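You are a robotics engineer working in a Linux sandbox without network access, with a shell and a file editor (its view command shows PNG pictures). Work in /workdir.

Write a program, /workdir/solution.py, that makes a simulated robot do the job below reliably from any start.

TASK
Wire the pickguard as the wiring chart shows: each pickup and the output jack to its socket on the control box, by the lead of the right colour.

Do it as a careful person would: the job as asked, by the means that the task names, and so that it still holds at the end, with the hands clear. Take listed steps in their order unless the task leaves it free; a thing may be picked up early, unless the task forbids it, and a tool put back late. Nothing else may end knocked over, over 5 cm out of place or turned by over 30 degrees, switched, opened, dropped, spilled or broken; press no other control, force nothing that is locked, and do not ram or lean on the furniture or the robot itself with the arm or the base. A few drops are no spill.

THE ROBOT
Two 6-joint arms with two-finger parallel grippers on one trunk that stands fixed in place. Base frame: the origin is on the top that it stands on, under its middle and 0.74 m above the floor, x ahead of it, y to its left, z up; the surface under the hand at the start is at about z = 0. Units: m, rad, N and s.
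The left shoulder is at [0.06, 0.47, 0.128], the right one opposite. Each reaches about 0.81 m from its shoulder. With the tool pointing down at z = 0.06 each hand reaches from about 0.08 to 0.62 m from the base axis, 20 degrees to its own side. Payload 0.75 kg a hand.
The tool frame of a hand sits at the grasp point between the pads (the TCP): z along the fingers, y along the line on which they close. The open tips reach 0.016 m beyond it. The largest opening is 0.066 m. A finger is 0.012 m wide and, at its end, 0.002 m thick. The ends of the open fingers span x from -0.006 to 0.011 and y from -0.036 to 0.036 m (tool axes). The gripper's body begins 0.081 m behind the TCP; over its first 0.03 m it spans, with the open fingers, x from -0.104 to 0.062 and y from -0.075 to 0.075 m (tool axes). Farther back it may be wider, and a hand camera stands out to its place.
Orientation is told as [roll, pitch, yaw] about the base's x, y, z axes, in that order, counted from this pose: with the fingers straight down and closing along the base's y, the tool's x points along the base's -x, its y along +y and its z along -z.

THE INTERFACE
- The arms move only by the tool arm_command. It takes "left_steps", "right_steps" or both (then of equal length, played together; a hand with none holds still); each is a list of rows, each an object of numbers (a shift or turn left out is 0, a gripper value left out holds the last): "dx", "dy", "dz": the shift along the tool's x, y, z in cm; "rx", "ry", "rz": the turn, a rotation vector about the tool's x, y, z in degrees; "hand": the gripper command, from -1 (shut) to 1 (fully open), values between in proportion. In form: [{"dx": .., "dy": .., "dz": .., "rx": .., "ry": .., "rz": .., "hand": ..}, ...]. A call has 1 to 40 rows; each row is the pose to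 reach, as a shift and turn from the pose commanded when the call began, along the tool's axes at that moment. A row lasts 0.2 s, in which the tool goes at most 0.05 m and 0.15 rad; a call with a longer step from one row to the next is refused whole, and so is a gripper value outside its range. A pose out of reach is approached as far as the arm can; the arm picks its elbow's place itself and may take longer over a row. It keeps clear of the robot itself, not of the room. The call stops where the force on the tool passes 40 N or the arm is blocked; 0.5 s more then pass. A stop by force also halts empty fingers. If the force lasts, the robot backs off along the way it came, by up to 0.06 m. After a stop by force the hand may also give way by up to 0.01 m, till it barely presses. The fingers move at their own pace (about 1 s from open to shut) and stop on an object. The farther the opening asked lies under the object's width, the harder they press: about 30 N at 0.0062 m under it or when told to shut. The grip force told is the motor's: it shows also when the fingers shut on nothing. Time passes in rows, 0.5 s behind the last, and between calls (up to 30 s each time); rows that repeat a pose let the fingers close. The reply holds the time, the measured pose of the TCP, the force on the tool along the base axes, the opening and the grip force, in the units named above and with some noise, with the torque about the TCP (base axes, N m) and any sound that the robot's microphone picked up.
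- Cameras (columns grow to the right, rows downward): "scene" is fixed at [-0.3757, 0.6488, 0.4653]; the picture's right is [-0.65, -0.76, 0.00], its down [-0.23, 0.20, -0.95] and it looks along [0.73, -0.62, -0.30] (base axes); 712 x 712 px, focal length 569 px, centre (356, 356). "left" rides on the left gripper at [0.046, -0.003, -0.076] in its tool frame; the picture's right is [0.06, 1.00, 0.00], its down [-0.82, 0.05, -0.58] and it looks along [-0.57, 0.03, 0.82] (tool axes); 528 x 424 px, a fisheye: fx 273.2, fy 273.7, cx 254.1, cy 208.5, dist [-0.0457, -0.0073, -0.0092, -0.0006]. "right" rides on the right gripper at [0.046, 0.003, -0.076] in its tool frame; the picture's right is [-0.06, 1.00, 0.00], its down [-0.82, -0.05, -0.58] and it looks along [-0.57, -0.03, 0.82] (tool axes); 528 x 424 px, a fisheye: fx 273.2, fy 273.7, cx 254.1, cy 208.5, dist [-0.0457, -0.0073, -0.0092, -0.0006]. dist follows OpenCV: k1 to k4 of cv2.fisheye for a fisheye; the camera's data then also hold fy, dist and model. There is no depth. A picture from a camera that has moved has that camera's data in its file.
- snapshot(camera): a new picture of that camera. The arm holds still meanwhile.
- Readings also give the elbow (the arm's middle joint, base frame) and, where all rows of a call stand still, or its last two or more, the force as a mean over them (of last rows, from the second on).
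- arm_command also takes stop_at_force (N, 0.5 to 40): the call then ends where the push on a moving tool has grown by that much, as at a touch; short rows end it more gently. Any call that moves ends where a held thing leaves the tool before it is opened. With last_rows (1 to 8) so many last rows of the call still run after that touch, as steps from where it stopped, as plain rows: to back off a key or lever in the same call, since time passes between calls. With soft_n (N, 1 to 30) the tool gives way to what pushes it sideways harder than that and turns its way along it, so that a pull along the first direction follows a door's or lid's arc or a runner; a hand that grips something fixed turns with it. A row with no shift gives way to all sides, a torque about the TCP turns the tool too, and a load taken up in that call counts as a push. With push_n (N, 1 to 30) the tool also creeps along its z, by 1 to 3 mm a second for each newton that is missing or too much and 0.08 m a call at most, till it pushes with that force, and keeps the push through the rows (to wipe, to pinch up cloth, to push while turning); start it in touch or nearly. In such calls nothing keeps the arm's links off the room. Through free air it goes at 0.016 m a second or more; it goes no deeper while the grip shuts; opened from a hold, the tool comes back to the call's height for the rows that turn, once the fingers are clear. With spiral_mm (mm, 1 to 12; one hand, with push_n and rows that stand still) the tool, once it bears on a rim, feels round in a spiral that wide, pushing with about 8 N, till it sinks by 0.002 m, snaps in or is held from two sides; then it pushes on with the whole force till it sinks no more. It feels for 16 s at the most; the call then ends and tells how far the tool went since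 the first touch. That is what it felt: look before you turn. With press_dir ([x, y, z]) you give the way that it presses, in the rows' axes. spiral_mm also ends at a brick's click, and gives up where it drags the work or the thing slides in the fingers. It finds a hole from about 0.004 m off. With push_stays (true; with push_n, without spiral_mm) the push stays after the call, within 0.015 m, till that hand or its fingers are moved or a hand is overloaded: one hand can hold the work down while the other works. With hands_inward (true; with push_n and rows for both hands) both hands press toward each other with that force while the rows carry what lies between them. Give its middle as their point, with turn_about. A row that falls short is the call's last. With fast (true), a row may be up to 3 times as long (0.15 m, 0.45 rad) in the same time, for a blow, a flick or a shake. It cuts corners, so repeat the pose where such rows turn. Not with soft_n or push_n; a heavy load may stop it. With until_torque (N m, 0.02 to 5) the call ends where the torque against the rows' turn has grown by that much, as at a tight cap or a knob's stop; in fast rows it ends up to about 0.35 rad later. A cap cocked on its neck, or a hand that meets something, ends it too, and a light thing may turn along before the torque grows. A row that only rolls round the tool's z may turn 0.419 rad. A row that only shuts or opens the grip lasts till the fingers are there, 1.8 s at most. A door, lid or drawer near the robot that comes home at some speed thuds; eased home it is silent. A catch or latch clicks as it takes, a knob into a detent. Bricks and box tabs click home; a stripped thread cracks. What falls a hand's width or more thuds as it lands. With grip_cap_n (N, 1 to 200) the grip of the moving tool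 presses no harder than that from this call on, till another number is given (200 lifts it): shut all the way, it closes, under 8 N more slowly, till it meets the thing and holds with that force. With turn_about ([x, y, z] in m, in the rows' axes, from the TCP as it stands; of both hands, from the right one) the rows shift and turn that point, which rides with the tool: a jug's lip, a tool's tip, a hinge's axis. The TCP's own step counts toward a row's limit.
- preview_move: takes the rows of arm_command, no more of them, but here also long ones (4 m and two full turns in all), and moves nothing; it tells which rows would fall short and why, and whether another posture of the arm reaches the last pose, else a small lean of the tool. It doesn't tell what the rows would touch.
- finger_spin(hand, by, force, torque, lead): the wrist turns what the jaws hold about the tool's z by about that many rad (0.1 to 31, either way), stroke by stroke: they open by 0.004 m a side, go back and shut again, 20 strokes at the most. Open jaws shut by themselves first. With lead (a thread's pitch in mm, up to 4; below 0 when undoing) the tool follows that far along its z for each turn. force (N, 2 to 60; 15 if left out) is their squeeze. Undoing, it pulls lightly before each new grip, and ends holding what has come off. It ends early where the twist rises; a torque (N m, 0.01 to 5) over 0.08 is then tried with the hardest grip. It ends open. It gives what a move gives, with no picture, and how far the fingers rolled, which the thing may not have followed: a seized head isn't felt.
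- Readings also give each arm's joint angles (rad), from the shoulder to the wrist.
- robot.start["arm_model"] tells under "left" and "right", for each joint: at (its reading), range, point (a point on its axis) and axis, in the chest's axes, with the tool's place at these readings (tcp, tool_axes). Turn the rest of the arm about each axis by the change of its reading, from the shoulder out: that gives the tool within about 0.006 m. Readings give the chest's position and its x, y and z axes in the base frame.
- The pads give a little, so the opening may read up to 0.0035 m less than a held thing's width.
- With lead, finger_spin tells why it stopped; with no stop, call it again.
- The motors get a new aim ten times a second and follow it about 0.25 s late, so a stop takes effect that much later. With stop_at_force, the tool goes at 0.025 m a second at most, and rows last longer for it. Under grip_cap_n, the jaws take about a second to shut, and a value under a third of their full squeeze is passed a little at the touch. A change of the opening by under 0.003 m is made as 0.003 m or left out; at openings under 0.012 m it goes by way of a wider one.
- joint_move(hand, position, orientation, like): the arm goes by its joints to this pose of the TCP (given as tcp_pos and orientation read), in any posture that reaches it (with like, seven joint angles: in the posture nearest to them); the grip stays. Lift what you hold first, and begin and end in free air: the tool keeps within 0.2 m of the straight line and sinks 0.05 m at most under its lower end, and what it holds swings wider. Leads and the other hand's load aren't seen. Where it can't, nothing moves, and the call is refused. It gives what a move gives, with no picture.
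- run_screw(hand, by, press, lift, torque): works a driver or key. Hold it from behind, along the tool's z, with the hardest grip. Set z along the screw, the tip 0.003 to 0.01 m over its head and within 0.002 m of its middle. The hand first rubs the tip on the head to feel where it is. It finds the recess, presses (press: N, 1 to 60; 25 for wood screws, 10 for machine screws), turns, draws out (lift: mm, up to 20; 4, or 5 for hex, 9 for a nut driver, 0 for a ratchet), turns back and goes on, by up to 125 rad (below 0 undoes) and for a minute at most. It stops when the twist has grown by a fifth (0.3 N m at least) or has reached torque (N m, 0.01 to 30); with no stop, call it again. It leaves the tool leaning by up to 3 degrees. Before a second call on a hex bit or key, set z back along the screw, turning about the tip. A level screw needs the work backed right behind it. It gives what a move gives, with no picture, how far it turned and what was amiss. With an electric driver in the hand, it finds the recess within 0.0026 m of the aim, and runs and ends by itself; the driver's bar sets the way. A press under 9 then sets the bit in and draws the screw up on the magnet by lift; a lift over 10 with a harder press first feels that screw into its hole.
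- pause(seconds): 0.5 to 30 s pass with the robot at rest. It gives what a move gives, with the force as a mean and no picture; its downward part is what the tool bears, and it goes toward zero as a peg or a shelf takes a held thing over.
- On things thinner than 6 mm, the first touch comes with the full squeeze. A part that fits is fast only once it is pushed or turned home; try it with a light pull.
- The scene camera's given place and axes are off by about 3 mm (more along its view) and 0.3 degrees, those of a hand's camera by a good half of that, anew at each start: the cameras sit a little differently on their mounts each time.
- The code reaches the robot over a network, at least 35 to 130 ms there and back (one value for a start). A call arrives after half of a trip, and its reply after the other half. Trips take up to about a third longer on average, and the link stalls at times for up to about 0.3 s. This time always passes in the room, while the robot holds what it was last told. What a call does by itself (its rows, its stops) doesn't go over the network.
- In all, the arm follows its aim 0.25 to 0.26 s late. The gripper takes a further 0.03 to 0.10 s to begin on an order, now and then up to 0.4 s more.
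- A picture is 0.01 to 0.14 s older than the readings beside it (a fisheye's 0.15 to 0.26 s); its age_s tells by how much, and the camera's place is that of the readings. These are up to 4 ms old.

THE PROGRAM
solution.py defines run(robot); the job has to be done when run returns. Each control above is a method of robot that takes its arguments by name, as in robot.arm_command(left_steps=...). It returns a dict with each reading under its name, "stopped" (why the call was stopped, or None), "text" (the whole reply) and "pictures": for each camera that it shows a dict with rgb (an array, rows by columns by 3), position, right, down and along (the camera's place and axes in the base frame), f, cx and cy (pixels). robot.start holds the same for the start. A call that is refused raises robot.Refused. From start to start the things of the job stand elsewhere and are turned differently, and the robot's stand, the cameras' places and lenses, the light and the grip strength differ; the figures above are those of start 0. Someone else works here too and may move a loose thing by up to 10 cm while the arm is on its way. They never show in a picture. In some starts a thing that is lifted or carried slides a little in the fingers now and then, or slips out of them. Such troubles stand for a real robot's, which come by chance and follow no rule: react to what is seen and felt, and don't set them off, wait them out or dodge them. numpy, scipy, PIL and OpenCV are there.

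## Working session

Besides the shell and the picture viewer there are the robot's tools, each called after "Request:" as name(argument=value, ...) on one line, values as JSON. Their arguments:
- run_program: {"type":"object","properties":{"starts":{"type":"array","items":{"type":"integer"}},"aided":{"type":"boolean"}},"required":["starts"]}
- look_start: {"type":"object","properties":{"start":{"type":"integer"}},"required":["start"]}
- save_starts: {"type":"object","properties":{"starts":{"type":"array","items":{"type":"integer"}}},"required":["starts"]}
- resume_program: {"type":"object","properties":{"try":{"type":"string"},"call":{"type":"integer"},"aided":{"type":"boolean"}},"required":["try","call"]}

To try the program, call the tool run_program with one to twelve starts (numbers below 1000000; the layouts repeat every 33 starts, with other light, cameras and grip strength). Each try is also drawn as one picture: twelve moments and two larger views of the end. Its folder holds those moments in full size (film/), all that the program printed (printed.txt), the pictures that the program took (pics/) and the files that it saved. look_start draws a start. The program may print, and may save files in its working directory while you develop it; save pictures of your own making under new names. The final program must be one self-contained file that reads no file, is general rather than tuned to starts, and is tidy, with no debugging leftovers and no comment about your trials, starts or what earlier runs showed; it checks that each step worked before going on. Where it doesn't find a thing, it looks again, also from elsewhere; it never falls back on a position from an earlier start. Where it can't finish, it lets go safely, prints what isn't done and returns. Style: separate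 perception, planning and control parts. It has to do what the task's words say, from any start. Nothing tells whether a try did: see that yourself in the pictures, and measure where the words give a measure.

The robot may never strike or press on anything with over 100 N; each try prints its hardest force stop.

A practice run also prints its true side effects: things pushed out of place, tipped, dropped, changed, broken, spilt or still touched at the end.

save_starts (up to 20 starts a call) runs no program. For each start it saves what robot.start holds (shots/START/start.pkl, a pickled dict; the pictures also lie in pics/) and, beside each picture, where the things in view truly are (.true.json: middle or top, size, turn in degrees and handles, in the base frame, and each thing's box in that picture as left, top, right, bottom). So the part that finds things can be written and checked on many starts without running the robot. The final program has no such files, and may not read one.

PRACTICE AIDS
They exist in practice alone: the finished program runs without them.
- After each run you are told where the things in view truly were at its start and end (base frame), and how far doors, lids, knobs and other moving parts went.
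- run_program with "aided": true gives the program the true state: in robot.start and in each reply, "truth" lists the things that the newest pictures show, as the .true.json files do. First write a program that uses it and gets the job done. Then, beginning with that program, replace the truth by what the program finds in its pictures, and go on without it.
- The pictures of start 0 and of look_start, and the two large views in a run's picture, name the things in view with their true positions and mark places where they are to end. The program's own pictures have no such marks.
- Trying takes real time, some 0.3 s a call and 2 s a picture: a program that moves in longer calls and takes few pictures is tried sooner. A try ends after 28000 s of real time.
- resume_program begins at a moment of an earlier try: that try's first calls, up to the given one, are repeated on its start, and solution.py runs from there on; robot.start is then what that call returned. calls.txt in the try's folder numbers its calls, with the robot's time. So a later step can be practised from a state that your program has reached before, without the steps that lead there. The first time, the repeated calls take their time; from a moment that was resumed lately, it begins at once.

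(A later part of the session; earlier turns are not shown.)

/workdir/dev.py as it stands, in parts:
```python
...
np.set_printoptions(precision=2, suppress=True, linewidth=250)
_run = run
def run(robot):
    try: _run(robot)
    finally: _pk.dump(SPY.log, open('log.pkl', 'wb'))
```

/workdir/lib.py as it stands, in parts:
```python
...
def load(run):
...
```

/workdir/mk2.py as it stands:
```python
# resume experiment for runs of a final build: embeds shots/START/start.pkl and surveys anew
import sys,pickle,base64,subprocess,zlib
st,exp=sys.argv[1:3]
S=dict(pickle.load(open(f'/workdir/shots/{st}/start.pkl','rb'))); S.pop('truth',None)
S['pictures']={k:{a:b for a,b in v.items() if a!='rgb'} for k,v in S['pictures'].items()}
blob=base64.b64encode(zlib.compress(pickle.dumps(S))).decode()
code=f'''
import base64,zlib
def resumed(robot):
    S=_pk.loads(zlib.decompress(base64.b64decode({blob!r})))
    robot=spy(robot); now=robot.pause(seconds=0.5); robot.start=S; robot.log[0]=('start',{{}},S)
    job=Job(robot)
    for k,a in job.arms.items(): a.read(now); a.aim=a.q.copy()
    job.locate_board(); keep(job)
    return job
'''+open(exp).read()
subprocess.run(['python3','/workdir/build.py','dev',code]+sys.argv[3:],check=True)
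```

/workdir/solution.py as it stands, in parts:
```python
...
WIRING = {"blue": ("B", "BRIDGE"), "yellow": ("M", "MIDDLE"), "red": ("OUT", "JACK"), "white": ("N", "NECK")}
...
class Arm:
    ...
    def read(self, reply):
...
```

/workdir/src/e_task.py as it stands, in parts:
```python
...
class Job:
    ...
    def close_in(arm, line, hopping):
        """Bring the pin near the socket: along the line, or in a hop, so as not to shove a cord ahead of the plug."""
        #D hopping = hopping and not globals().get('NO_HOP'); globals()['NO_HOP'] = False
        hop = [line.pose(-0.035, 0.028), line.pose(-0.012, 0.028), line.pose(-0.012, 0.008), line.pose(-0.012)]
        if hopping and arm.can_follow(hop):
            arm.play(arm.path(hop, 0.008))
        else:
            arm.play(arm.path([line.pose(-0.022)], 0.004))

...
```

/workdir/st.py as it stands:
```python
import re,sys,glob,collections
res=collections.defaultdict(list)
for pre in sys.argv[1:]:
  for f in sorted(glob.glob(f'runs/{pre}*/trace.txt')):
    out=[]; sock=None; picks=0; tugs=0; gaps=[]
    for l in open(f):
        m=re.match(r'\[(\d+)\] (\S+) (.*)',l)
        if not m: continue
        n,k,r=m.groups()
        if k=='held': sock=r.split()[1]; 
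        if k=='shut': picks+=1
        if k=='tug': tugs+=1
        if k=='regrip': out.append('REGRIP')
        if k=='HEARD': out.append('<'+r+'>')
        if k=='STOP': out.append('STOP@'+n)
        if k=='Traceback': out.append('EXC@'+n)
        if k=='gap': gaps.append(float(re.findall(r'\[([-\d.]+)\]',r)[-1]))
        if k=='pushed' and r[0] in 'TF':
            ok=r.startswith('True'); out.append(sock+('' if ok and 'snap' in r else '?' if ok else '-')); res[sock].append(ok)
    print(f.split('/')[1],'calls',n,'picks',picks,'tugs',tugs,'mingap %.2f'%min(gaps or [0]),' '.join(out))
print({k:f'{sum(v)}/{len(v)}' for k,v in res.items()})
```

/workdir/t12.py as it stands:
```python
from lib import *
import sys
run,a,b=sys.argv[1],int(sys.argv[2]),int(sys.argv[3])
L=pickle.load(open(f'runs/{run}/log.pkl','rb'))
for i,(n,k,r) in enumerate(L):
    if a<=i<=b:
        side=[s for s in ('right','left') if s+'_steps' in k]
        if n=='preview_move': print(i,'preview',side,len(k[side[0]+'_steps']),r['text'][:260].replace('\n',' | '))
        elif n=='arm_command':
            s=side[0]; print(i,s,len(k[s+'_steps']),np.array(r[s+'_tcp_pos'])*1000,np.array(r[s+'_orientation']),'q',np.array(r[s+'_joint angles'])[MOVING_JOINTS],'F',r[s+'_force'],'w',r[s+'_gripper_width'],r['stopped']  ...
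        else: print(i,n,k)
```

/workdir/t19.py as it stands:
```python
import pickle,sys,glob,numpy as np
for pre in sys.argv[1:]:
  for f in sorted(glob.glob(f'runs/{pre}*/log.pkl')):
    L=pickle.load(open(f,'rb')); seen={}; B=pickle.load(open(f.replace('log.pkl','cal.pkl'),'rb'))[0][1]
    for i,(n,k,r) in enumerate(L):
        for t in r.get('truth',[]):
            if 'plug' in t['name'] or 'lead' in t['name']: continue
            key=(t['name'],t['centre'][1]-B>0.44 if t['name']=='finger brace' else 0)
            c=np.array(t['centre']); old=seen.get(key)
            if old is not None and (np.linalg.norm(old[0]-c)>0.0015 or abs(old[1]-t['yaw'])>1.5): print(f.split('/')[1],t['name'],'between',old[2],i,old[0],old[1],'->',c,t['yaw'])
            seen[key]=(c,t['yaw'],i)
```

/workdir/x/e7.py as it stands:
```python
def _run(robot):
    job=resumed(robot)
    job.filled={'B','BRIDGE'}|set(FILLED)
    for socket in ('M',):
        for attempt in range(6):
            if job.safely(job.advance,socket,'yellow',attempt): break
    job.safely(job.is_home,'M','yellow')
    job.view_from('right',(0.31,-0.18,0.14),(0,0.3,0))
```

View /workdir/v/m.png

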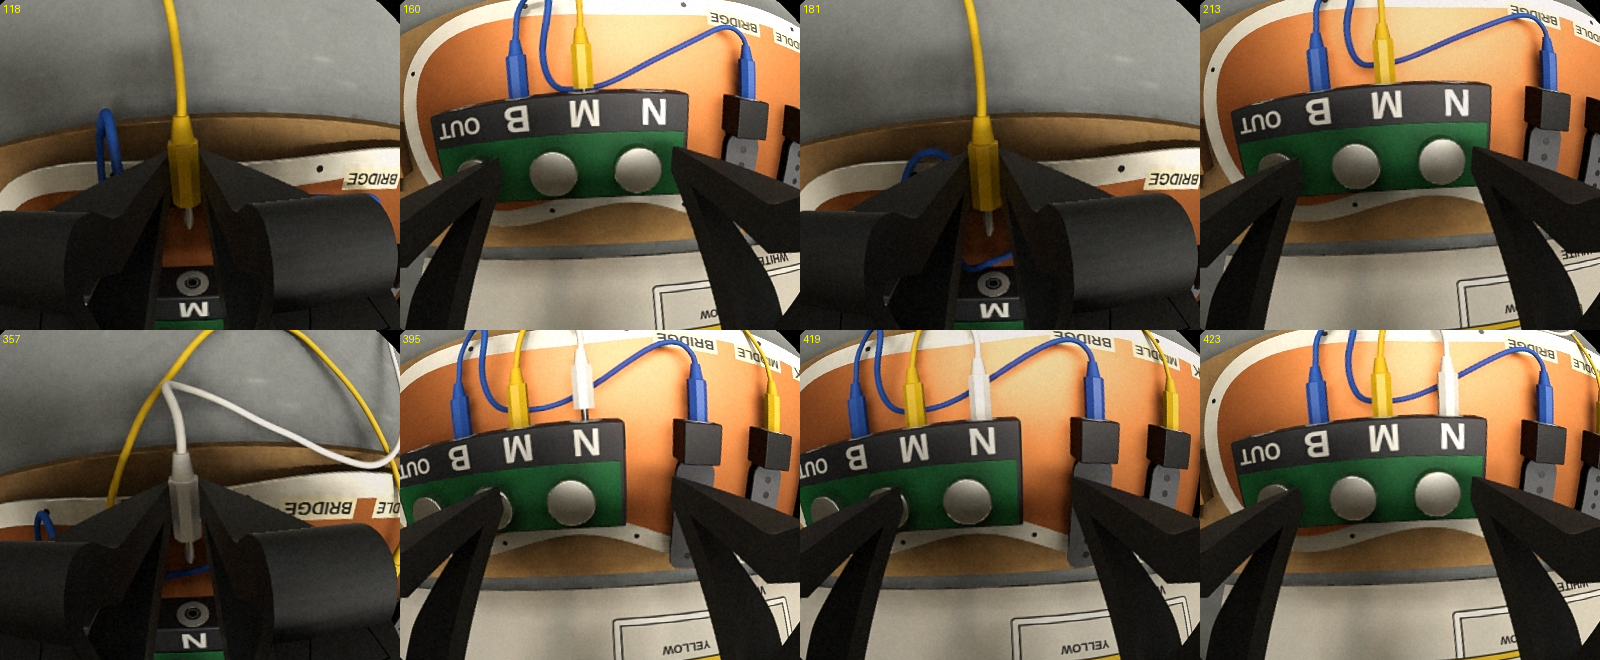

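```bash
cd /workdir && python3 - <<'E'
import pickle
L=pickle.load(open('runs/036_start134/log.pkl','rb')); last=None
for i,(n,k,r) in enumerate(L[:220]):
    for t in r.get('truth',[]) or []:
        if t['name']=='blue lead':
            s=str((t['centre'],t.get('size')))
            if s!=last: print(i,s,[k for k in t if k not in('name','centre','size')] if last is None else ''); last=s
E
python3 t12.py 036_start134 112 131 | cut -c1-200
```

```text
7 ([0.344, -0.177, 0.054], None) ['corners', 'top_z']
118 ([0.347, -0.189, 0.04], None) 
160 ([0.374, -0.186, 0.043], None) 
181 ([0.367, -0.186, 0.035], None) 
213 ([0.368, -0.186, 0.04], None) 
112 right 1 [244.  -64.2  28.5] [ 0.04 -0.01  1.25] q [ 1.12  0.44  1.64  0.05  1.06 -0.16] F [0.9, 1.9, -6.8] w 0.0091   | 
113 right 2 [243.2 -64.2  74. ] [ 0.05 -0.02  1.26] q [ 1.13  0.37  1.58  0.05  1.18 -0.16] F [1.5, 0.6, -6.5] w 0.0091   | 
114 preview ['right'] 6 every row is in reach
115 right 12 [ 342.2 -195.7   63.7] [ 0.05  0.02 -0.06] q [0.75 0.23 1.84 0.05 1.05 0.78] F [-0.6, 1.7, 4.0] w 0.0091   | 
116 right 1 [ 340.7 -198.3   51.8] [ 0.04  0.01 -0.06] q [0.75 0.24 1.87 0.05 1.01 0.78] F [1.0, 2.1, 4.3] w 0.0091   | 
117 pause {'seconds': 0.5}
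118 snapshot {'camera': 'right'}
119 preview ['right'] 2 every row is in reach
120 preview ['right'] 4 every row is in reach
121 right 12 [ 364.7 -199.6   49.6] [ 0.04  0.02 -0.06] q [0.7  0.29 1.8  0.05 1.04 0.73] F [0.0, 0.8, 4.8] w 0.0091   | 
122 right 1 [ 363.5 -200.1   52. ] [ 0.04  0.01 -0.06] q [0.71 0.28 1.8  0.04 1.04 0.74] F [8.3, 6.6, -2.3] w 0.0091   | 
123 right 2 [ 369.7 -200.    50.9] [ 0.04  0.02 -0.06] q [0.7  0.3  1.78 0.05 1.05 0.73] F [-6.9, -4.9, 0.1] w 0.0091   | 
124 right 1 [ 372.5 -199.2   51.4] [ 0.05  0.01 -0.06] q [0.69 0.3  1.77 0.05 1.04 0.72] F [-7.7, -5.9, 0.0] w 0.0091   | 
125 right 1 [ 373.7 -199.9   51.5] [ 0.05  0.01 -0.06] q [0.69 0.3  1.77 0.05 1.04 0.72] F [-4.7, -2.7, 1.7] w 0.0091   | 
126 right 1 [ 374.6 -200.8   50.9] [ 0.04  0.01 -0.06] q [0.69 0.31 1.76 0.04 1.05 0.73] F [-2.3, -2.5, 2.5] w 0.0091   | 
127 right 1 [ 376.  -199.3   51.6] [ 0.04  0.01 -0.06] q [0.69 0.31 1.76 0.04 1.05 0.73] F [-7.3, -5.7, -0.3] w 0.0091   | 
128 right 1 [ 376.9 -199.6   51.4] [ 0.04  0.01 -0.05] q [0.69 0.32 1.76 0.05 1.05 0.72] F [-8.1, -4.3, 0.8] w 0.0091   | 
129 right 1 [ 377.4 -199.7   51.6] [ 0.04  0.01 -0.06] q [0.69 0.32 1.75 0.05 1.05 0.72] F [-7.1, -5.3, 0.9] w 0.0091   | 
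130 right 1 [ 379.1 -199.2   51.1] [ 0.04  0.01 -0.06] q [0.68 0.32 1.75 0.05 1.05 0.72] F [-9.7, -5.4, -0.5] w 0.0091   | 
131 right 1 [ 380.1 -199.3   51. ] [ 0.04  0.01 -0.06] q [0.68 0.32 1.75 0.05 1.05 0.72] F [-10.6, -5.6, -0.1] w 0.0091   | 
```

```bash
cd /workdir && sed -i 's/line.pose(-0.035, 0.028), line.pose(-0.012, 0.028)/line.pose(-0.035, 0.045), line.pose(-0.012, 0.045)/' src/e_task.py && python3 mk2.py 134 x/e7.py "FILLED=[]"
```

```text
(no output)
```

Request:
resume_program(try="033_start134", call=296, aided=true)

```text
start 134: the program ran to its end; ended at 406 s after 155 calls; force stops 0; side effects: none; picture: runs/037_start134/film.png
truly, at the start (base frame, m): white lead middle [0.266, 0.059, 0.002]; white plug middle [0.167, 0.023, 0.005], turned 83.0 degrees; white plug middle [0.172, 0.065, 0.005], turned 83.0 degrees; yellow lead middle [0.2, -0.143, 0.002]; yellow plug middle [0.206, -0.05, 0.005], turned -17.0 degrees; yellow plug middle [0.246, -0.063, 0.005], turned -17.0 degrees; blue lead middle [0.228, -0.375, 0.002]; blue plug middle [0.249, -0.297, 0.005], turned -30.0 degrees; blue plug middle [0.286, -0.318, 0.005], turned -30.0 degrees; red lead middle [0.481, -0.466, 0.002]; red plug middle [0.413, -0.5, 0.005], turned 100.0 degrees; red plug middle [0.405, -0.458, 0.005], turned 100.0 degrees; long tone bar middle [0.315, 0.37, 0.007], turned 0.0 degrees; bridge plate middle [0.435, 0.31, 0.01], turned 0.0 degrees; plate rest middle [0.435, 0.31, 0.004], turned -90.0 degrees; short tone bar middle [0.305, 0.33, 0.006], turned 0.0 degrees
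truly, at the end (base frame, m): white lead middle [0.266, 0.059, 0.002]; white plug middle [0.167, 0.023, 0.005], turned 83.0 degrees; white plug middle [0.172, 0.065, 0.005], turned 83.0 degrees; yellow lead middle [0.263, -0.173, 0.012]; yellow plug middle [0.209, -0.05, 0.005], turned 9.0 degrees; yellow plug middle [0.394, -0.2, 0.039], turned -90.0 degrees; blue lead middle [0.353, -0.183, 0.04]; blue plug middle [0.394, -0.106, 0.039], turned 91.0 degrees; blue plug middle [0.394, -0.234, 0.038], turned -90.0 degrees; red lead middle [0.481, -0.466, 0.002]; red plug middle [0.413, -0.5, 0.005], turned 100.0 degrees; red plug middle [0.405, -0.458, 0.005], turned 100.0 degrees; long tone bar middle [0.315, 0.37, 0.007], turned 0.0 degrees; short tone bar middle [0.305, 0.33, 0.006], turned 0.0 degrees; finger brace middle [0.29, 0.29, 0.005], turned 0.0 degrees; finger brace middle [0.295, 0.255, 0.005], turned -2.0 degrees
```

```bash
cd /workdir && R=$(ls runs | tail -1); echo $R; grep -v -E "torque|  push|  pull" runs/$R/trace.txt | grep -E "held|glide|pushed|gap|cord|regrip|Trace" | cut -c1-150
```

```text
037_start134
[119] held yellow M 0.0091 (-0.2 0.0 -10.2 y0 p0.2 s0.00) (-1.3 0.8 -10.0 y0 p0.2 s0.87) hand [ 343.35 -201.28   47.19] TRUE [ 346. -198.   37.] y0 t9
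[127] glide [-3.07  0.18 -0.31] aim (0, 0) pitch 0.00
[140] pushed True [12.99  0.23 -0.15] snap 12.0
[147] gap M [-0.4  -0.02 -3.3 ] [1.]
[147] cord M 0.0
[151] gap M [-0.16  0.1   2.52] [1.]
[151] cord M 0.0
```

```bash
cd /workdir && sed -i '/#D hopping = hopping/d; /^            #D break$/d' src/e_task.py && python3 - <<'E'
s=open('dev.py').read()
s=s.replace('''    try: _run(robot)
    finally:''','''    try: _run(robot); verdict()
    finally:''')
s=s.replace('''_run = run
''','''def verdict():
    Y = {'NECK': 0, 'MIDDLE': -.053, 'BRIDGE': -.106, 'N': -.166, 'M': -.2, 'B': -.234, 'OUT': -.268, 'JACK': -.36}
    B = _pk.load(open('cal.pkl', 'rb'))[0]; x0 = .3935 if B[0] > .385 else .3435; y0 = 0 if B[1] > -.19 else -.05
    shots = [r['truth'] for n, k, r in SPY.log if n == 'snapshot' and 'truth' in r][-12:]; bad = []
    for c, ends in WIRING.items():
        for s in ends:
            T = [t for T in shots for t in T if t['name'] == c + ' plug' and abs(t['centre'][1] - Y[s] - y0) < .003 and t['centre'][2] > .03]
            if not T or abs(T[-1]['centre'][0] - x0) > .0008: bad.append((s, T and T[-1]['centre']))
    print('VERDICT', bad or 'ok', 'snaps', sum('snap' in str(r.get('heard', '')) for n, k, r in SPY.log))
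_run = run
''')
open('dev.py','w').write(s)
E
python3 build.py final && python3 lint.py | grep -v 'unused local'; awk 'length>120' solution.py; python3 build.py dev
```

```text
unused globals []
unused attrs set()
```

Request:
run_program(starts=[200,201,202,203,204,205,206,207,208,209,210,211], aided=true)

```text
start 200: the program ran to its end; ended at 766 s after 880 calls; force stops 0; side effects: none; picture: runs/038_start200/film.png
truly, at the start (base frame, m): white lead middle [0.266, 0.059, 0.002]; white plug middle [0.167, 0.023, 0.005], turned 83.0 degrees; white plug middle [0.172, 0.065, 0.005], turned 83.0 degrees; yellow lead middle [0.2, -0.143, 0.002]; yellow plug middle [0.206, -0.05, 0.005], turned -17.0 degrees; yellow plug middle [0.246, -0.063, 0.005], turned -17.0 degrees; blue lead middle [0.228, -0.375, 0.002]; blue plug middle [0.249, -0.297, 0.005], turned -30.0 degrees; blue plug middle [0.286, -0.318, 0.005], turned -30.0 degrees; red lead middle [0.481, -0.466, 0.002]; red plug middle [0.413, -0.5, 0.005], turned 100.0 degrees; red plug middle [0.405, -0.458, 0.005], turned 100.0 degrees; long tone bar middle [0.315, 0.37, 0.007], turned 0.0 degrees; bridge plate middle [0.435, 0.31, 0.01], turned 0.0 degrees; plate rest middle [0.435, 0.31, 0.004], turned -90.0 degrees; short tone bar middle [0.305, 0.33, 0.006], turned 0.0 degrees
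truly, at the end (base frame, m): white lead middle [0.325, -0.079, 0.024]; white plug middle [0.393, 0.0, 0.038], turned 89.0 degrees; white plug middle [0.393, -0.166, 0.038], turned -90.0 degrees; yellow lead middle [0.312, -0.125, 0.02]; yellow plug middle [0.393, -0.053, 0.039], turned -90.0 degrees; yellow plug middle [0.393, -0.2, 0.039], turned -91.0 degrees; blue lead middle [0.348, -0.183, 0.038]; blue plug middle [0.394, -0.106, 0.039], turned 90.0 degrees; blue plug middle [0.394, -0.234, 0.038], turned -90.0 degrees; red lead middle [0.328, -0.304, 0.024]; red plug middle [0.394, -0.268, 0.039], turned -90.0 degrees; red plug middle [0.394, -0.36, 0.038], turned -90.0 degrees; long tone bar middle [0.315, 0.37, 0.007], turned 0.0 degrees; finger brace middle [0.295, 0.255, 0.005], turned -2.0 degrees; bridge plate middle [0.435, 0.31, 0.01], turned 0.0 degrees; plate rest middle [0.435, 0.31, 0.004], turned -90.0 degrees
All four leads are plugged in as the chart shows.
VERDICT ok snaps 8

start 201: the program ran to its end; ended at 821 s after 942 calls; force stops 1, the hardest at 40 N; side effects: none; picture: runs/038_start201/film.png
truly, at the start (base frame, m): white lead middle [0.37, 0.106, 0.002]; white plug middle [0.274, 0.069, 0.005], turned 99.0 degrees; white plug middle [0.267, 0.11, 0.005], turned 99.0 degrees; yellow lead middle [0.232, -0.151, 0.002]; yellow plug middle [0.244, -0.059, 0.005], turned -20.0 degrees; yellow plug middle [0.283, -0.073, 0.005], turned -20.0 degrees; blue lead middle [0.258, -0.385, 0.002]; blue plug middle [0.216, -0.316, 0.005], turned 16.0 degrees; blue plug middle [0.257, -0.304, 0.005], turned 16.0 degrees; red lead middle [0.405, -0.521, 0.002]; red plug middle [0.331, -0.537, 0.005], turned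 85.0 degrees; red plug middle [0.334, -0.495, 0.005], turned 85.0 degrees; long tone bar middle [0.315, 0.32, 0.007], turned 0.0 degrees; bracing leaflet middle [0.634, 0.545, 0.133], turned -90.0 degrees; bridge plate middle [0.435, 0.26, 0.01], turned 0.0 degrees; short tone bar middle [0.305, 0.28, 0.006], turned 0.0 degrees
truly, at the end (base frame, m): white lead middle [0.37, -0.152, 0.041]; white plug middle [0.393, -0.05, 0.038], turned 90.0 degrees; white plug middle [0.393, -0.216, 0.039], turned -90.0 degrees; yellow lead middle [0.312, -0.177, 0.02]; yellow plug middle [0.393, -0.103, 0.038], turned -90.0 degrees; yellow plug middle [0.393, -0.25, 0.039], turned -90.0 degrees; blue lead middle [0.325, -0.221, 0.021]; blue plug middle [0.393, -0.156, 0.038], turned -90.0 degrees; blue plug middle [0.393, -0.284, 0.038], turned -90.0 degrees; red lead middle [0.327, -0.36, 0.048]; red plug middle [0.393, -0.41, 0.038], turned -25.0 degrees; red plug middle [0.393, -0.318, 0.038], turned 90.0 degrees; long tone bar middle [0.315, 0.32, 0.007], turned 0.0 degrees; short tone bar middle [0.305, 0.28, 0.006], turned 0.0 degrees; finger brace middle [0.29, 0.24, 0.005], turned 0.0 degrees; finger brace middle [0.295, 0.205, 0.005], turned -2.0 degrees
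All four leads are plugged in as the chart shows.
VERDICT ok snaps 8

start 202: the program ran to its end; ended at 897 s after 979 calls; force stops 0; side effects: none; picture: runs/038_start202/film.png
truly, at the start (base frame, m): white lead middle [0.248, 0.055, 0.002]; white plug middle [0.164, -0.004, 0.005], turned 113.0 degrees; white plug middle [0.147, 0.034, 0.005], turned 113.0 degrees; yellow lead middle [0.247, -0.165, 0.002]; yellow plug middle [0.246, -0.074, 0.005], turned -22.0 degrees; yellow plug middle [0.285, -0.089, 0.005], turned -22.0 degrees; blue lead middle [0.21, -0.302, 0.002]; blue plug middle [0.198, -0.222, 0.005], turned -6.0 degrees; blue plug middle [0.24, -0.226, 0.005], turned -6.0 degrees; red lead middle [0.347, -0.399, 0.004]; red plug middle [0.296, -0.42, 0.005], turned 123.0 degrees; red plug middle [0.272, -0.385, 0.005], turned 123.0 degrees; long tone bar middle [0.315, 0.37, 0.007], turned 0.0 degrees; bridge plate middle [0.435, 0.31, 0.01], turned 0.0 degrees; plate rest middle [0.435, 0.31, 0.004], turned -90.0 degrees; short tone bar middle [0.305, 0.33, 0.006], turned 0.0 degrees
truly, at the end (base frame, m): white lead middle [0.334, -0.106, 0.03]; white plug middle [0.394, 0.0, 0.039], turned -90.0 degrees; white plug middle [0.394, -0.166, 0.039], turned -90.0 degrees; yellow lead middle [0.315, -0.134, 0.019]; yellow plug middle [0.394, -0.053, 0.039], turned -90.0 degrees; yellow plug middle [0.394, -0.2, 0.038], turned -90.0 degrees; blue lead middle [0.325, -0.169, 0.02]; blue plug middle [0.394, -0.106, 0.039], turned -90.0 degrees; blue plug middle [0.394, -0.234, 0.038], turned -90.0 degrees; red lead middle [0.332, -0.298, 0.037]; red plug middle [0.394, -0.268, 0.038], turned -90.0 degrees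; red plug middle [0.394, -0.36, 0.039], turned -90.0 degrees; long tone bar middle [0.315, 0.37, 0.007], turned 0.0 degrees; short tone bar middle [0.305, 0.33, 0.006], turned 0.0 degrees; finger brace middle [0.295, 0.255, 0.005], turned -2.0 degrees; bridge plate middle [0.435, 0.31, 0.01], turned 0.0 degrees
All four leads are plugged in as the chart shows.
VERDICT ok snaps 8

start 203: the program ran to its end; ended at 736 s after 886 calls; force stops 0; side effects: none; picture: runs/038_start203/film.png
truly, at the start (base frame, m): white lead middle [0.365, 0.164, 0.002]; white plug middle [0.285, 0.099, 0.005], turned 117.0 degrees; white plug middle [0.266, 0.136, 0.005], turned 117.0 degrees; yellow lead middle [0.15, -0.097, 0.002]; yellow plug middle [0.156, -0.004, 0.005], turned -17.0 degrees; yellow plug middle [0.196, -0.016, 0.005], turned -17.0 degrees; blue lead middle [0.209, -0.319, 0.002]; blue plug middle [0.21, -0.238, 0.005], turned -15.0 degrees; blue plug middle [0.25, -0.249, 0.005], turned -15.0 degrees; red lead middle [0.298, -0.533, 0.002]; red plug middle [0.223, -0.546, 0.005], turned 84.0 degrees; red plug middle [0.228, -0.504, 0.005], turned 84.0 degrees; bracing leaflet middle [0.583, 0.545, 0.133], turned -90.0 degrees; long tone bar middle [0.265, 0.32, 0.007], turned 0.0 degrees; bridge plate middle [0.385, 0.26, 0.01], turned 0.0 degrees; plate rest middle [0.385, 0.26, 0.004], turned -90.0 degrees
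truly, at the end (base frame, m): white lead middle [0.327, -0.144, 0.043]; white plug middle [0.344, -0.05, 0.039], turned 90.0 degrees; white plug middle [0.344, -0.216, 0.039], turned -89.0 degrees; yellow lead middle [0.262, -0.177, 0.02]; yellow plug middle [0.344, -0.103, 0.039], turned -90.0 degrees; yellow plug middle [0.344, -0.25, 0.039], turned -90.0 degrees; blue lead middle [0.274, -0.222, 0.024]; blue plug middle [0.344, -0.156, 0.039], turned -90.0 degrees; blue plug middle [0.344, -0.284, 0.038], turned -90.0 degrees; red lead middle [0.277, -0.358, 0.049]; red plug middle [0.344, -0.41, 0.039], turned -89.0 degrees; red plug middle [0.344, -0.318, 0.038], turned 90.0 degrees; long tone bar middle [0.265, 0.32, 0.007], turned 0.0 degrees; short tone bar middle [0.255, 0.28, 0.006], turned 0.0 degrees; finger brace middle [0.24, 0.24, 0.005], turned 0.0 degrees; bridge plate middle [0.385, 0.26, 0.01], turned 0.0 degrees
All four leads are plugged in as the chart shows.
VERDICT ok snaps 8

start 204: the program ran to its end; ended at 721 s after 773 calls; force stops 0; side effects: none; picture: runs/038_start204/film.png
truly, at the start (base frame, m): white lead middle [0.305, 0.044, 0.002]; white plug middle [0.2, 0.054, 0.005], turned 63.0 degrees; white plug middle [0.219, 0.091, 0.005], turned 63.0 degrees; yellow lead middle [0.192, -0.13, 0.002]; yellow plug middle [0.2, -0.037, 0.005], turned -18.0 degrees; yellow plug middle [0.239, -0.05, 0.005], turned -18.0 degrees; blue lead middle [0.235, -0.293, 0.002]; blue plug middle [0.239, -0.212, 0.005], turned -18.0 degrees; blue plug middle [0.279, -0.225, 0.005], turned -18.0 degrees; red lead middle [0.285, -0.458, 0.002]; red plug middle [0.23, -0.51, 0.005], turned 117.0 degrees; red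 plug middle [0.211, -0.473, 0.005], turned 117.0 degrees; long tone bar middle [0.315, 0.32, 0.007], turned 0.0 degrees; bracing leaflet middle [0.633, 0.545, 0.133], turned -90.0 degrees; bridge plate middle [0.435, 0.26, 0.01], turned 0.0 degrees; short tone bar middle [0.305, 0.28, 0.006], turned 0.0 degrees
truly, at the end (base frame, m): white lead middle [0.324, -0.141, 0.031]; white plug middle [0.394, -0.216, 0.039], turned -90.0 degrees; white plug middle [0.393, -0.05, 0.038], turned -91.0 degrees; yellow lead middle [0.313, -0.18, 0.02]; yellow plug middle [0.394, -0.103, 0.039], turned -90.0 degrees; yellow plug middle [0.393, -0.25, 0.039], turned -90.0 degrees; blue lead middle [0.324, -0.221, 0.024]; blue plug middle [0.394, -0.156, 0.039], turned -90.0 degrees; blue plug middle [0.394, -0.284, 0.038], turned -90.0 degrees; red lead middle [0.324, -0.363, 0.029]; red plug middle [0.394, -0.318, 0.039], turned -90.0 degrees; red plug middle [0.394, -0.41, 0.039], turned -91.0 degrees; long tone bar middle [0.315, 0.32, 0.007], turned 0.0 degrees; short tone bar middle [0.305, 0.28, 0.006], turned 0.0 degrees; finger brace middle [0.29, 0.24, 0.005], turned 0.0 degrees; finger brace middle [0.295, 0.205, 0.005], turned -2.0 degrees
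All four leads are plugged in as the chart shows.
VERDICT ok snaps 8

start 205: the program ran to its end; ended at 1167 s after 1379 calls; force stops 0; side effects: none; picture: runs/038_start205/film.png
truly, at the start (base frame, m): white lead middle [0.241, 0.059, 0.002]; white plug middle [0.169, -0.014, 0.005], turned 123.0 degrees; white plug middle [0.146, 0.021, 0.005], turned 123.0 degrees; yellow lead middle [0.296, -0.193, 0.002]; yellow plug middle [0.242, -0.121, 0.005], turned 32.0 degrees; yellow plug middle [0.277, -0.099, 0.005], turned 32.0 degrees; blue lead middle [0.223, -0.319, 0.002]; blue plug middle [0.198, -0.242, 0.005], turned 3.0 degrees; blue plug middle [0.24, -0.24, 0.005], turned 3.0 degrees; red lead middle [0.317, -0.508, 0.002]; red plug middle [0.242, -0.522, 0.005], turned 84.0 degrees; red plug middle [0.246, -0.48, 0.005], turned 84.0 degrees; bracing leaflet middle [0.633, 0.545, 0.133], turned -90.0 degrees; long tone bar middle [0.315, 0.32, 0.007], turned 0.0 degrees; bridge plate middle [0.435, 0.26, 0.01], turned 0.0 degrees; short tone bar middle [0.305, 0.28, 0.006], turned 0.0 degrees
truly, at the end (base frame, m): white lead middle [0.373, -0.148, 0.04]; white plug middle [0.394, -0.05, 0.038], turned 90.0 degrees; white plug middle [0.394, -0.216, 0.039], turned -90.0 degrees; yellow lead middle [0.321, -0.178, 0.028]; yellow plug middle [0.394, -0.103, 0.039], turned -90.0 degrees; yellow plug middle [0.394, -0.25, 0.039], turned -90.0 degrees; blue lead middle [0.325, -0.223, 0.021]; blue plug middle [0.394, -0.156, 0.038], turned -90.0 degrees; blue plug middle [0.394, -0.284, 0.038], turned -90.0 degrees; red lead middle [0.335, -0.362, 0.03]; red plug middle [0.394, -0.41, 0.038], turned -90.0 degrees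; red plug middle [0.393, -0.318, 0.039], turned -90.0 degrees; long tone bar middle [0.315, 0.32, 0.007], turned 0.0 degrees; short tone bar middle [0.305, 0.28, 0.006], turned 0.0 degrees; finger brace middle [0.29, 0.24, 0.005], turned 0.0 degrees; finger brace middle [0.295, 0.205, 0.005], turned -2.0 degrees
All four leads are plugged in as the chart shows.
VERDICT ok snaps 8

start 206: the program ran to its end; ended at 853 s after 997 calls; force stops 0; side effects: none; picture: runs/038_start206/film.png
truly, at the start (base frame, m): white lead middle [0.419, 0.137, 0.002]; white plug middle [0.334, 0.079, 0.005], turned 112.0 degrees; white plug middle [0.318, 0.118, 0.005], turned 112.0 degrees; yellow lead middle [0.137, -0.239, 0.002]; yellow plug middle [0.136, -0.146, 0.005], turned -13.0 degrees; yellow plug middle [0.177, -0.156, 0.005], turned -13.0 degrees; blue lead middle [0.245, -0.38, 0.002]; blue plug middle [0.203, -0.32, 0.005], turned 33.0 degrees; blue plug middle [0.238, -0.298, 0.005], turned 33.0 degrees; red lead middle [0.312, -0.455, 0.002]; red plug middle [0.254, -0.478, 0.005], turned 115.0 degrees; red plug middle [0.236, -0.44, 0.005], turned 115.0 degrees; bracing leaflet middle [0.584, 0.545, 0.133], turned -90.0 degrees; long tone bar middle [0.265, 0.32, 0.007], turned 0.0 degrees; bridge plate middle [0.385, 0.26, 0.01], turned 0.0 degrees; plate rest middle [0.385, 0.26, 0.004], turned -90.0 degrees
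truly, at the end (base frame, m): white lead middle [0.336, -0.147, 0.04]; white plug middle [0.343, -0.05, 0.039], turned 90.0 degrees; white plug middle [0.343, -0.216, 0.039], turned -90.0 degrees; yellow lead middle [0.262, -0.177, 0.021]; yellow plug middle [0.343, -0.103, 0.039], turned -89.0 degrees; yellow plug middle [0.343, -0.25, 0.039], turned -90.0 degrees; blue lead middle [0.275, -0.217, 0.022]; blue plug middle [0.343, -0.156, 0.039], turned -90.0 degrees; blue plug middle [0.343, -0.284, 0.039], turned -90.0 degrees; red lead middle [0.28, -0.349, 0.03]; red plug middle [0.343, -0.318, 0.039], turned -90.0 degrees; red plug middle [0.343, -0.41, 0.038], turned -90.0 degrees; long tone bar middle [0.265, 0.32, 0.007], turned 0.0 degrees; short tone bar middle [0.255, 0.28, 0.006], turned 0.0 degrees; finger brace middle [0.24, 0.24, 0.005], turned 0.0 degrees; bridge plate middle [0.385, 0.26, 0.01], turned 0.0 degrees
All four leads are plugged in as the chart shows.
VERDICT ok snaps 8

start 207: the program ran to its end; ended at 739 s after 845 calls; force stops 0; side effects: none; picture: runs/038_start207/film.png
truly, at the start (base frame, m): white lead middle [0.364, 0.182, 0.002]; white plug middle [0.269, 0.143, 0.005], turned 100.0 degrees; white plug middle [0.262, 0.184, 0.005], turned 100.0 degrees; yellow lead middle [0.203, -0.088, 0.002]; yellow plug middle [0.237, -0.001, 0.005], turned -35.0 degrees; yellow plug middle [0.271, -0.025, 0.005], turned -35.0 degrees; blue lead middle [0.29, -0.347, 0.002]; blue plug middle [0.23, -0.292, 0.005], turned 33.0 degrees; blue plug middle [0.266, -0.269, 0.005], turned 33.0 degrees; red lead middle [0.461, -0.456, 0.002]; red plug middle [0.402, -0.503, 0.005], turned 112.0 degrees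; red plug middle [0.386, -0.464, 0.005], turned 112.0 degrees; long tone bar middle [0.315, 0.37, 0.007], turned 0.0 degrees; bridge plate middle [0.435, 0.31, 0.01], turned 0.0 degrees; plate rest middle [0.435, 0.31, 0.004], turned -90.0 degrees; short tone bar middle [0.305, 0.33, 0.006], turned 0.0 degrees
truly, at the end (base frame, m): white lead middle [0.332, -0.084, 0.039]; white plug middle [0.393, 0.0, 0.039], turned 90.0 degrees; white plug middle [0.393, -0.166, 0.038], turned -90.0 degrees; yellow lead middle [0.313, -0.126, 0.02]; yellow plug middle [0.394, -0.053, 0.039], turned -90.0 degrees; yellow plug middle [0.394, -0.2, 0.038], turned -90.0 degrees; blue lead middle [0.325, -0.171, 0.02]; blue plug middle [0.394, -0.106, 0.039], turned -90.0 degrees; blue plug middle [0.394, -0.234, 0.039], turned -90.0 degrees; red lead middle [0.374, -0.303, 0.033]; red plug middle [0.394, -0.268, 0.039], turned -90.0 degrees; red plug middle [0.394, -0.36, 0.038], turned 90.0 degrees; long tone bar middle [0.315, 0.37, 0.007], turned 0.0 degrees; short tone bar middle [0.305, 0.33, 0.006], turned 0.0 degrees; finger brace middle [0.29, 0.29, 0.005], turned 0.0 degrees; finger brace middle [0.295, 0.255, 0.005], turned -2.0 degrees
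All four leads are plugged in as the chart shows.
VERDICT ok snaps 8

start 208: the program ran to its end; ended at 819 s after 875 calls; force stops 2, the hardest at 40 N; side effects: none; picture: runs/038_start208/film.png
truly, at the start (base frame, m): white lead middle [0.467, 0.221, 0.002]; white plug middle [0.373, 0.18, 0.005], turned 101.0 degrees; white plug middle [0.364, 0.221, 0.005], turned 101.0 degrees; yellow lead middle [0.291, -0.056, 0.002]; yellow plug middle [0.228, 0.008, 0.005], turned 38.0 degrees; yellow plug middle [0.261, 0.034, 0.005], turned 37.0 degrees; blue lead middle [0.215, -0.264, 0.002]; blue plug middle [0.198, -0.185, 0.005], turned -3.0 degrees; blue plug middle [0.24, -0.187, 0.005], turned -3.0 degrees; red lead middle [0.321, -0.463, 0.002]; red plug middle [0.246, -0.456, 0.005], turned 68.0 degrees; red plug middle [0.261, -0.417, 0.005], turned 68.0 degrees; finger brace middle [0.295, 0.255, 0.005], turned -2.0 degrees; finger brace middle [0.29, 0.29, 0.005], turned 0.0 degrees; short tone bar middle [0.305, 0.33, 0.006], turned 0.0 degrees; wiring chart middle [0.634, -0.16, 0.133], turned -90.0 degrees
truly, at the end (base frame, m): white lead middle [0.388, -0.097, 0.04]; white plug middle [0.393, 0.0, 0.039], turned 91.0 degrees; white plug middle [0.393, -0.166, 0.039], turned -90.0 degrees; yellow lead middle [0.312, -0.123, 0.021]; yellow plug middle [0.393, -0.053, 0.038], turned -90.0 degrees; yellow plug middle [0.393, -0.2, 0.039], turned -90.0 degrees; blue lead middle [0.323, -0.171, 0.024]; blue plug middle [0.393, -0.106, 0.039], turned -90.0 degrees; blue plug middle [0.393, -0.234, 0.038], turned -90.0 degrees; red lead middle [0.365, -0.317, 0.024]; red plug middle [0.393, -0.36, 0.038],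 turned -90.0 degrees; red plug middle [0.393, -0.268, 0.038], turned -90.0 degrees; long tone bar middle [0.315, 0.37, 0.007], turned 0.0 degrees; short tone bar middle [0.305, 0.33, 0.006], turned 0.0 degrees; finger brace middle [0.29, 0.29, 0.005], turned 0.0 degrees; finger brace middle [0.295, 0.255, 0.005], turned -2.0 degrees
All four leads are plugged in as the chart shows.
VERDICT ok snaps 8

start 209: the program ran to its end; ended at 744 s after 873 calls; force stops 0; side effects: none; picture: runs/038_start209/film.png
truly, at the start (base frame, m): white lead middle [0.402, 0.236, 0.002]; white plug middle [0.325, 0.172, 0.005], turned 124.0 degrees; white plug middle [0.301, 0.207, 0.005], turned 124.0 degrees; yellow lead middle [0.122, -0.119, 0.002]; yellow plug middle [0.163, -0.035, 0.005], turned -39.0 degrees; yellow plug middle [0.195, -0.062, 0.005], turned -39.0 degrees; blue lead middle [0.21, -0.301, 0.002]; blue plug middle [0.23, -0.223, 0.005], turned -29.0 degrees; blue plug middle [0.267, -0.244, 0.005], turned -29.0 degrees; red lead middle [0.357, -0.436, 0.002]; red plug middle [0.286, -0.465, 0.005], turned 96.0 degrees; red plug middle [0.282, -0.423, 0.005], turned 96.0 degrees; long tone bar middle [0.315, 0.37, 0.007], turned 0.0 degrees; bridge plate middle [0.435, 0.31, 0.01], turned 0.0 degrees; plate rest middle [0.435, 0.31, 0.004], turned -90.0 degrees; short tone bar middle [0.305, 0.33, 0.006], turned 0.0 degrees
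truly, at the end (base frame, m): white lead middle [0.316, -0.083, 0.029]; white plug middle [0.393, 0.0, 0.038], turned 90.0 degrees; white plug middle [0.393, -0.166, 0.038], turned -90.0 degrees; yellow lead middle [0.313, -0.128, 0.02]; yellow plug middle [0.393, -0.053, 0.038], turned -90.0 degrees; yellow plug middle [0.393, -0.2, 0.039], turned -90.0 degrees; blue lead middle [0.324, -0.171, 0.021]; blue plug middle [0.393, -0.106, 0.038], turned -90.0 degrees; blue plug middle [0.393, -0.234, 0.038], turned -90.0 degrees; red lead middle [0.327, -0.31, 0.048]; red plug middle [0.393, -0.36, 0.038], turned -18.0 degrees; red plug middle [0.393, -0.268, 0.038], turned 89.0 degrees; long tone bar middle [0.315, 0.37, 0.007], turned 0.0 degrees; short tone bar middle [0.305, 0.33, 0.006], turned 0.0 degrees; finger brace middle [0.29, 0.29, 0.005], turned 0.0 degrees; finger brace middle [0.295, 0.255, 0.005], turned -2.0 degrees
All four leads are plugged in as the chart shows.
VERDICT ok snaps 8

start 210: the program ran to its end; ended at 914 s after 1068 calls; force stops 0; side effects: none; picture: runs/038_start210/film.png
truly, at the start (base frame, m): white lead middle [0.453, 0.15, 0.002]; white plug middle [0.356, 0.115, 0.005], turned 98.0 degrees; white plug middle [0.351, 0.157, 0.005], turned 98.0 degrees; yellow lead middle [0.19, -0.213, 0.002]; yellow plug middle [0.12, -0.152, 0.005], turned 36.0 degrees; yellow plug middle [0.154, -0.128, 0.005], turned 36.0 degrees; blue lead middle [0.23, -0.391, 0.002]; blue plug middle [0.208, -0.313, 0.005], turned 1.0 degrees; blue plug middle [0.25, -0.312, 0.005], turned 1.0 degrees; red lead middle [0.283, -0.509, 0.002]; red plug middle [0.22, -0.55, 0.005], turned 107.0 degrees; red plug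 middle [0.208, -0.51, 0.005], turned 107.0 degrees; bracing leaflet middle [0.583, 0.545, 0.133], turned -90.0 degrees; long tone bar middle [0.265, 0.32, 0.007], turned 0.0 degrees; bridge plate middle [0.385, 0.26, 0.01], turned 0.0 degrees; wiring chart middle [0.584, -0.21, 0.133], turned -90.0 degrees
truly, at the end (base frame, m): white lead middle [0.337, -0.145, 0.041]; white plug middle [0.343, -0.05, 0.038], turned 79.0 degrees; white plug middle [0.344, -0.216, 0.039], turned -90.0 degrees; yellow lead middle [0.263, -0.177, 0.02]; yellow plug middle [0.344, -0.103, 0.039], turned -90.0 degrees; yellow plug middle [0.344, -0.25, 0.039], turned -90.0 degrees; blue lead middle [0.275, -0.223, 0.022]; blue plug middle [0.344, -0.156, 0.038], turned -90.0 degrees; blue plug middle [0.344, -0.284, 0.039], turned -90.0 degrees; red lead middle [0.289, -0.352, 0.028]; red plug middle [0.344, -0.318, 0.039], turned -90.0 degrees; red plug middle [0.344, -0.41, 0.039], turned 89.0 degrees; long tone bar middle [0.265, 0.32, 0.007], turned 0.0 degrees; short tone bar middle [0.255, 0.28, 0.006], turned 0.0 degrees; finger brace middle [0.24, 0.24, 0.005], turned 0.0 degrees; bridge plate middle [0.385, 0.26, 0.01], turned 0.0 degrees
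All four leads are plugged in as the chart shows.
VERDICT ok snaps 8

start 211: the program ran to its end; ended at 630 s after 718 calls; force stops 0; side effects: none; picture: runs/038_start211/film.png
truly, at the start (base frame, m): white lead middle [0.249, -0.048, 0.002]; white plug middle [0.147, -0.035, 0.005], turned 71.0 degrees; white plug middle [0.161, 0.005, 0.005], turned 71.0 degrees; yellow lead middle [0.296, -0.236, 0.002]; yellow plug middle [0.248, -0.162, 0.005], turned 29.0 degrees; yellow plug middle [0.285, -0.142, 0.005], turned 29.0 degrees; blue lead middle [0.265, -0.42, 0.002]; blue plug middle [0.237, -0.349, 0.005], turned 16.0 degrees; blue plug middle [0.278, -0.337, 0.005], turned 16.0 degrees; red lead middle [0.355, -0.491, 0.002]; red plug middle [0.28, -0.488, 0.005], turned 71.0 degrees; red plug middle [0.293, -0.448, 0.005], turned 71.0 degrees; long tone bar middle [0.315, 0.32, 0.007], turned 0.0 degrees; bracing leaflet middle [0.633, 0.545, 0.133], turned -90.0 degrees; bridge plate middle [0.435, 0.26, 0.01], turned 0.0 degrees; short tone bar middle [0.305, 0.28, 0.006], turned 0.0 degrees
truly, at the end (base frame, m): white lead middle [0.321, -0.137, 0.033]; white plug middle [0.394, -0.05, 0.039], turned 90.0 degrees; white plug middle [0.394, -0.216, 0.039], turned -90.0 degrees; yellow lead middle [0.313, -0.172, 0.02]; yellow plug middle [0.394, -0.103, 0.039], turned -90.0 degrees; yellow plug middle [0.394, -0.25, 0.039], turned -90.0 degrees; blue lead middle [0.325, -0.218, 0.02]; blue plug middle [0.394, -0.156, 0.039], turned -90.0 degrees; blue plug middle [0.394, -0.284, 0.038], turned -90.0 degrees; red lead middle [0.327, -0.36, 0.05]; red plug middle [0.394, -0.41, 0.039], turned 109.0 degrees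; red plug middle [0.394, -0.318, 0.039], turned 90.0 degrees; long tone bar middle [0.315, 0.32, 0.007], turned 0.0 degrees; short tone bar middle [0.305, 0.28, 0.006], turned 0.0 degrees; finger brace middle [0.29, 0.24, 0.005], turned 0.0 degrees; finger brace middle [0.295, 0.205, 0.005], turned -2.0 degrees
All four leads are plugged in as the chart shows.
VERDICT ok snaps 8
```

```bash
cd /workdir && cp -r src src_038; python3 st.py 038 | cut -c1-220; python3 t19.py 038 | head; grep -c Traceback runs/038*/trace.txt | grep -v ':0'
```

```text
038_start200 calls 878 picks 11 tugs 0 mingap 0.87 B- B BRIDGE M REGRIP MIDDLE OUT JACK? REGRIP REGRIP N NECK
038_start201 calls 940 picks 13 tugs 0 mingap 0.84 B BRIDGE M MIDDLE OUT JACK N NECK REGRIP STOP@901
038_start202 calls 977 picks 10 tugs 0 mingap 0.04 B BRIDGE M- M MIDDLE OUT- OUT JACK N- N- N- N- N- N- N- N- N NECK- NECK- NECK
038_start203 calls 884 picks 11 tugs 0 mingap 0.98 B BRIDGE M- M- M- M- M MIDDLE STOP@487 OUT JACK- JACK N NECK
038_start204 calls 771 picks 9 tugs 0 mingap 0.77 B BRIDGE M MIDDLE OUT STOP@437 JACK N- N NECK- NECK
038_start205 calls 1377 picks 22 tugs 3 mingap 0.91 B BRIDGE M- M- M- M MIDDLE- MIDDLE OUT- OUT JACK N NECK
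038_start206 calls 995 picks 10 tugs 0 mingap 0.09 B- B BRIDGE M MIDDLE OUT JACK- JACK N NECK- NECK- NECK- NECK- NECK- NECK- NECK- NECK- NECK- NECK- NECK
038_start207 calls 843 picks 10 tugs 0 mingap 0.58 B BRIDGE M- M MIDDLE OUT JACK N- N NECK- NECK
038_start208 calls 873 picks 10 tugs 0 mingap 0.57 B BRIDGE M MIDDLE- MIDDLE OUT JACK N NECK- STOP@788 NECK? REGRIP STOP@811
038_start209 calls 871 picks 11 tugs 0 mingap 0.83 B BRIDGE- BRIDGE M- M MIDDLE OUT JACK N NECK- NECK
038_start210 calls 1066 picks 17 tugs 1 mingap 0.82 B- B BRIDGE M MIDDLE OUT JACK N NECK- NECK- NECK- NECK- NECK- NECK
038_start211 calls 716 picks 9 tugs 0 mingap 0.96 B BRIDGE M MIDDLE STOP@400 OUT JACK N NECK- NECK
{'B': '12/15', 'BRIDGE': '12/13', 'M': '12/22', 'MIDDLE': '12/14', 'OUT': '12/14', 'JACK': '12/14', 'N': '12/22', 'NECK': '12/34'}
```

```bash
cd /workdir && f() { awk -v s="$2" '/\] held /{on=($4==s)} /\] gap /{on=0} on' runs/$1/trace.txt | grep -E "held|glide|pushed" | sed -E 's/aim \(0, 0\) pitch//; s/hand \[[^]]*\]//; s/  +/ /g' | cut -c1-150; echo; }; f 038_start202 N; f 038_start203 M; f 038_start205 M
```

```text
[621] held white N 0.009 (-1.0 0.0 -10.2 y0 p0.1 s0.00) (-0.2 -0.5 -12.6 y0 p0.1 s0.79) TRUE [ 346. -166. 37.] y1 t88 aim (0, 0)
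[630] glide [-1.09 -0.17 0.61] -0.10
[631] pushed False [1.32 0.79 2.71] NO CLICK 0.0
[638] glide [-3.22 0.58 0.36] -0.10
[645] pushed False [ 0.5 0.92 -1.32] NO CLICK 8.0
[650] held white N 0.009 (-1.0 0.0 -10.2 y0 p0.1 s0.00) (-1.0 0.0 -10.2 y0 p0.1 s0.00) TRUE [ 346. -166. 37.] y0 t81 aim (0, 0)
[658] glide [-2.93 -0.15 -0.2 ] -0.00
[660] pushed False [-0.1 -2.86 -1.39] NO CLICK 2.0
[667] glide [-4.7 -0.34 0.17] -0.00
[675] pushed False [ 0.18 0.41 -1. ] NO CLICK 8.0
[680] held white N 0.009 (-1.0 0.0 -10.2 y0 p0.1 s0.00) (-1.0 0.0 -10.2 y0 p0.1 s0.00) TRUE [ 343. -166. 36.] y0 t81 aim (0, -0.0017)
[688] glide [-3.6 -0.47 0.11] -0.00
[695] pushed False [ 0.21 1.06 -1.38] NO CLICK 8.0
[700] held white N 0.009 (-1.0 0.0 -10.2 y0 p0.1 s0.00) (-1.0 0.0 -10.2 y0 p0.1 s0.00) TRUE [ 346. -165. 38.] y0 t81 aim (0, 0.0017)
[709] glide [-2.48 -0.03 0.28] -0.00
[715] pushed False [ 0.09 0.83 -2.13] NO CLICK 8.0
[720] held white N 0.009 (-1.0 0.0 -10.2 y0 p0.1 s0.00) (-1.0 0.0 -10.2 y0 p0.1 s0.00) TRUE [ 344. -166. 36.] y0 t81 aim (0.0015, 0)
[729] glide [-1.81 0.52 0.63] -0.00
[735] pushed False [ 0.14 -0.46 -2.1 ] NO CLICK 8.0
[740] held white N 0.009 (-1.0 0.0 -10.2 y0 p0.1 s0.00) (-1.0 0.0 -10.2 y0 p0.1 s0.00) TRUE [ 343. -167. 36.] y0 t80 aim (-0.0015, 0)
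[749] glide [-1.01 -0.37 -0.31] -0.00
[755] pushed False [ 0.28 0.52 -0.32] NO CLICK 8.0
[821] held white N 0.0096 (1.9 0.0 -10.2 y0 p0.0 s0.00) (2.0 -0.6 -10.2 y0 p0.0 s0.70) TRUE [ 345. -166. 40.] y2 t89 aim (0, 0)
[830] glide [-1.57 0.64 0.3 ] -0.00
[843] pushed True [13.86 0.02 -0.01] snap 12.0

[260] held yellow M 0.009 (0.4 0.0 -10.2 y0 p0.0 s0.00) (-1.1 0.5 -10.1 y0 p0.0 s0.85) TRUE [ 297. -249. 39.] y0 t90 aim (0, 0)
[268] glide [-1.14 -0.35 -0.36] 0.00
[275] pushed False [3.01 0.24 0.49] NO CLICK 8.0
[280] held yellow M 0.009 (0.4 0.0 -10.2 y0 p0.0 s0.00) (-1.2 0.7 -10.0 y0 p0.0 s0.88) TRUE [ 295. -249. 38.] y0 t90 aim (0, 0)
[289] glide [-1.77 0.1 -0.01] -0.00
[295] pushed False [-0.84 -1.03 -1.9 ] NO CLICK 8.0
[300] held yellow M 0.009 (0.4 0.0 -10.2 y0 p0.0 s0.00) (-0.5 0.7 -10.2 y0 p0.0 s0.83) TRUE [ 293. -249. 39.] y0 t90 aim (0, -0.0017)
[309] glide [-2.13 -0.05 0.46] -0.00
[315] pushed False [ 0.23 0.47 -0.48] NO CLICK 8.0
[320] held yellow M 0.009 (0.4 0.0 -10.2 y0 p0.0 s0.00) (-0.8 0.6 -10.2 y0 p0.0 s0.84) TRUE [ 293. -251. 37.] y0 t90 aim (0, 0.0017)
[329] glide [-1.62 -0.56 0.29] -0.00
[331] pushed False [-0.5 -2.05 -1.89] NO CLICK 2.0
[338] glide [-2.17 0.43 0.51] -0.00
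[351] pushed True [13.6 0.1 -0.58] snap 12.0

[246] held yellow M 0.0091 (-0.7 0.0 -10.2 y0 p0.2 s0.00) (-3.2 0.2 -10.2 y0 p0.2 s0.91) TRUE [ 343. -250. 37.] y1 t90 aim (0, 0)
[254] glide [-2.61 0.34 -0.15] -0.00
[260] pushed False [-0.09 0.29 -0.14] NO CLICK 8.0
[265] held yellow M 0.0091 (-0.7 0.0 -10.2 y0 p0.2 s0.00) (-3.5 0.3 -10.4 y0 p0.2 s0.90) TRUE [ 342. -249. 37.] y0 t89 aim (0, 0)
[273] glide [-3.31 -0.44 -0.13] -0.00
[279] pushed False [-0.12 0.28 0.2 ] NO CLICK 8.0
[284] held yellow M 0.0091 (-0.7 0.0 -10.2 y0 p0.2 s0.00) (-3.6 0.3 -10.4 y0 p0.2 s0.90) TRUE [ 342. -248. 37.] y0 t89 aim (0, -0.0017)
[292] glide [-3.14 0.07 -0.05] -0.01
[299] pushed False [-0.09 1.18 -1.4 ] NO CLICK 8.0
[304] held yellow M 0.0091 (-0.7 0.0 -10.2 y0 p0.2 s0.00) (-3.9 0.3 -11.7 y0 p0.2 s0.91) TRUE [ 343. -249. 37.] y0 t89 aim (0, 0.0017)
[312] glide [-2.12 -0.1 0.07] -0.06
[328] pushed True [13.26 -0.22 0.36] snap 12.0
```

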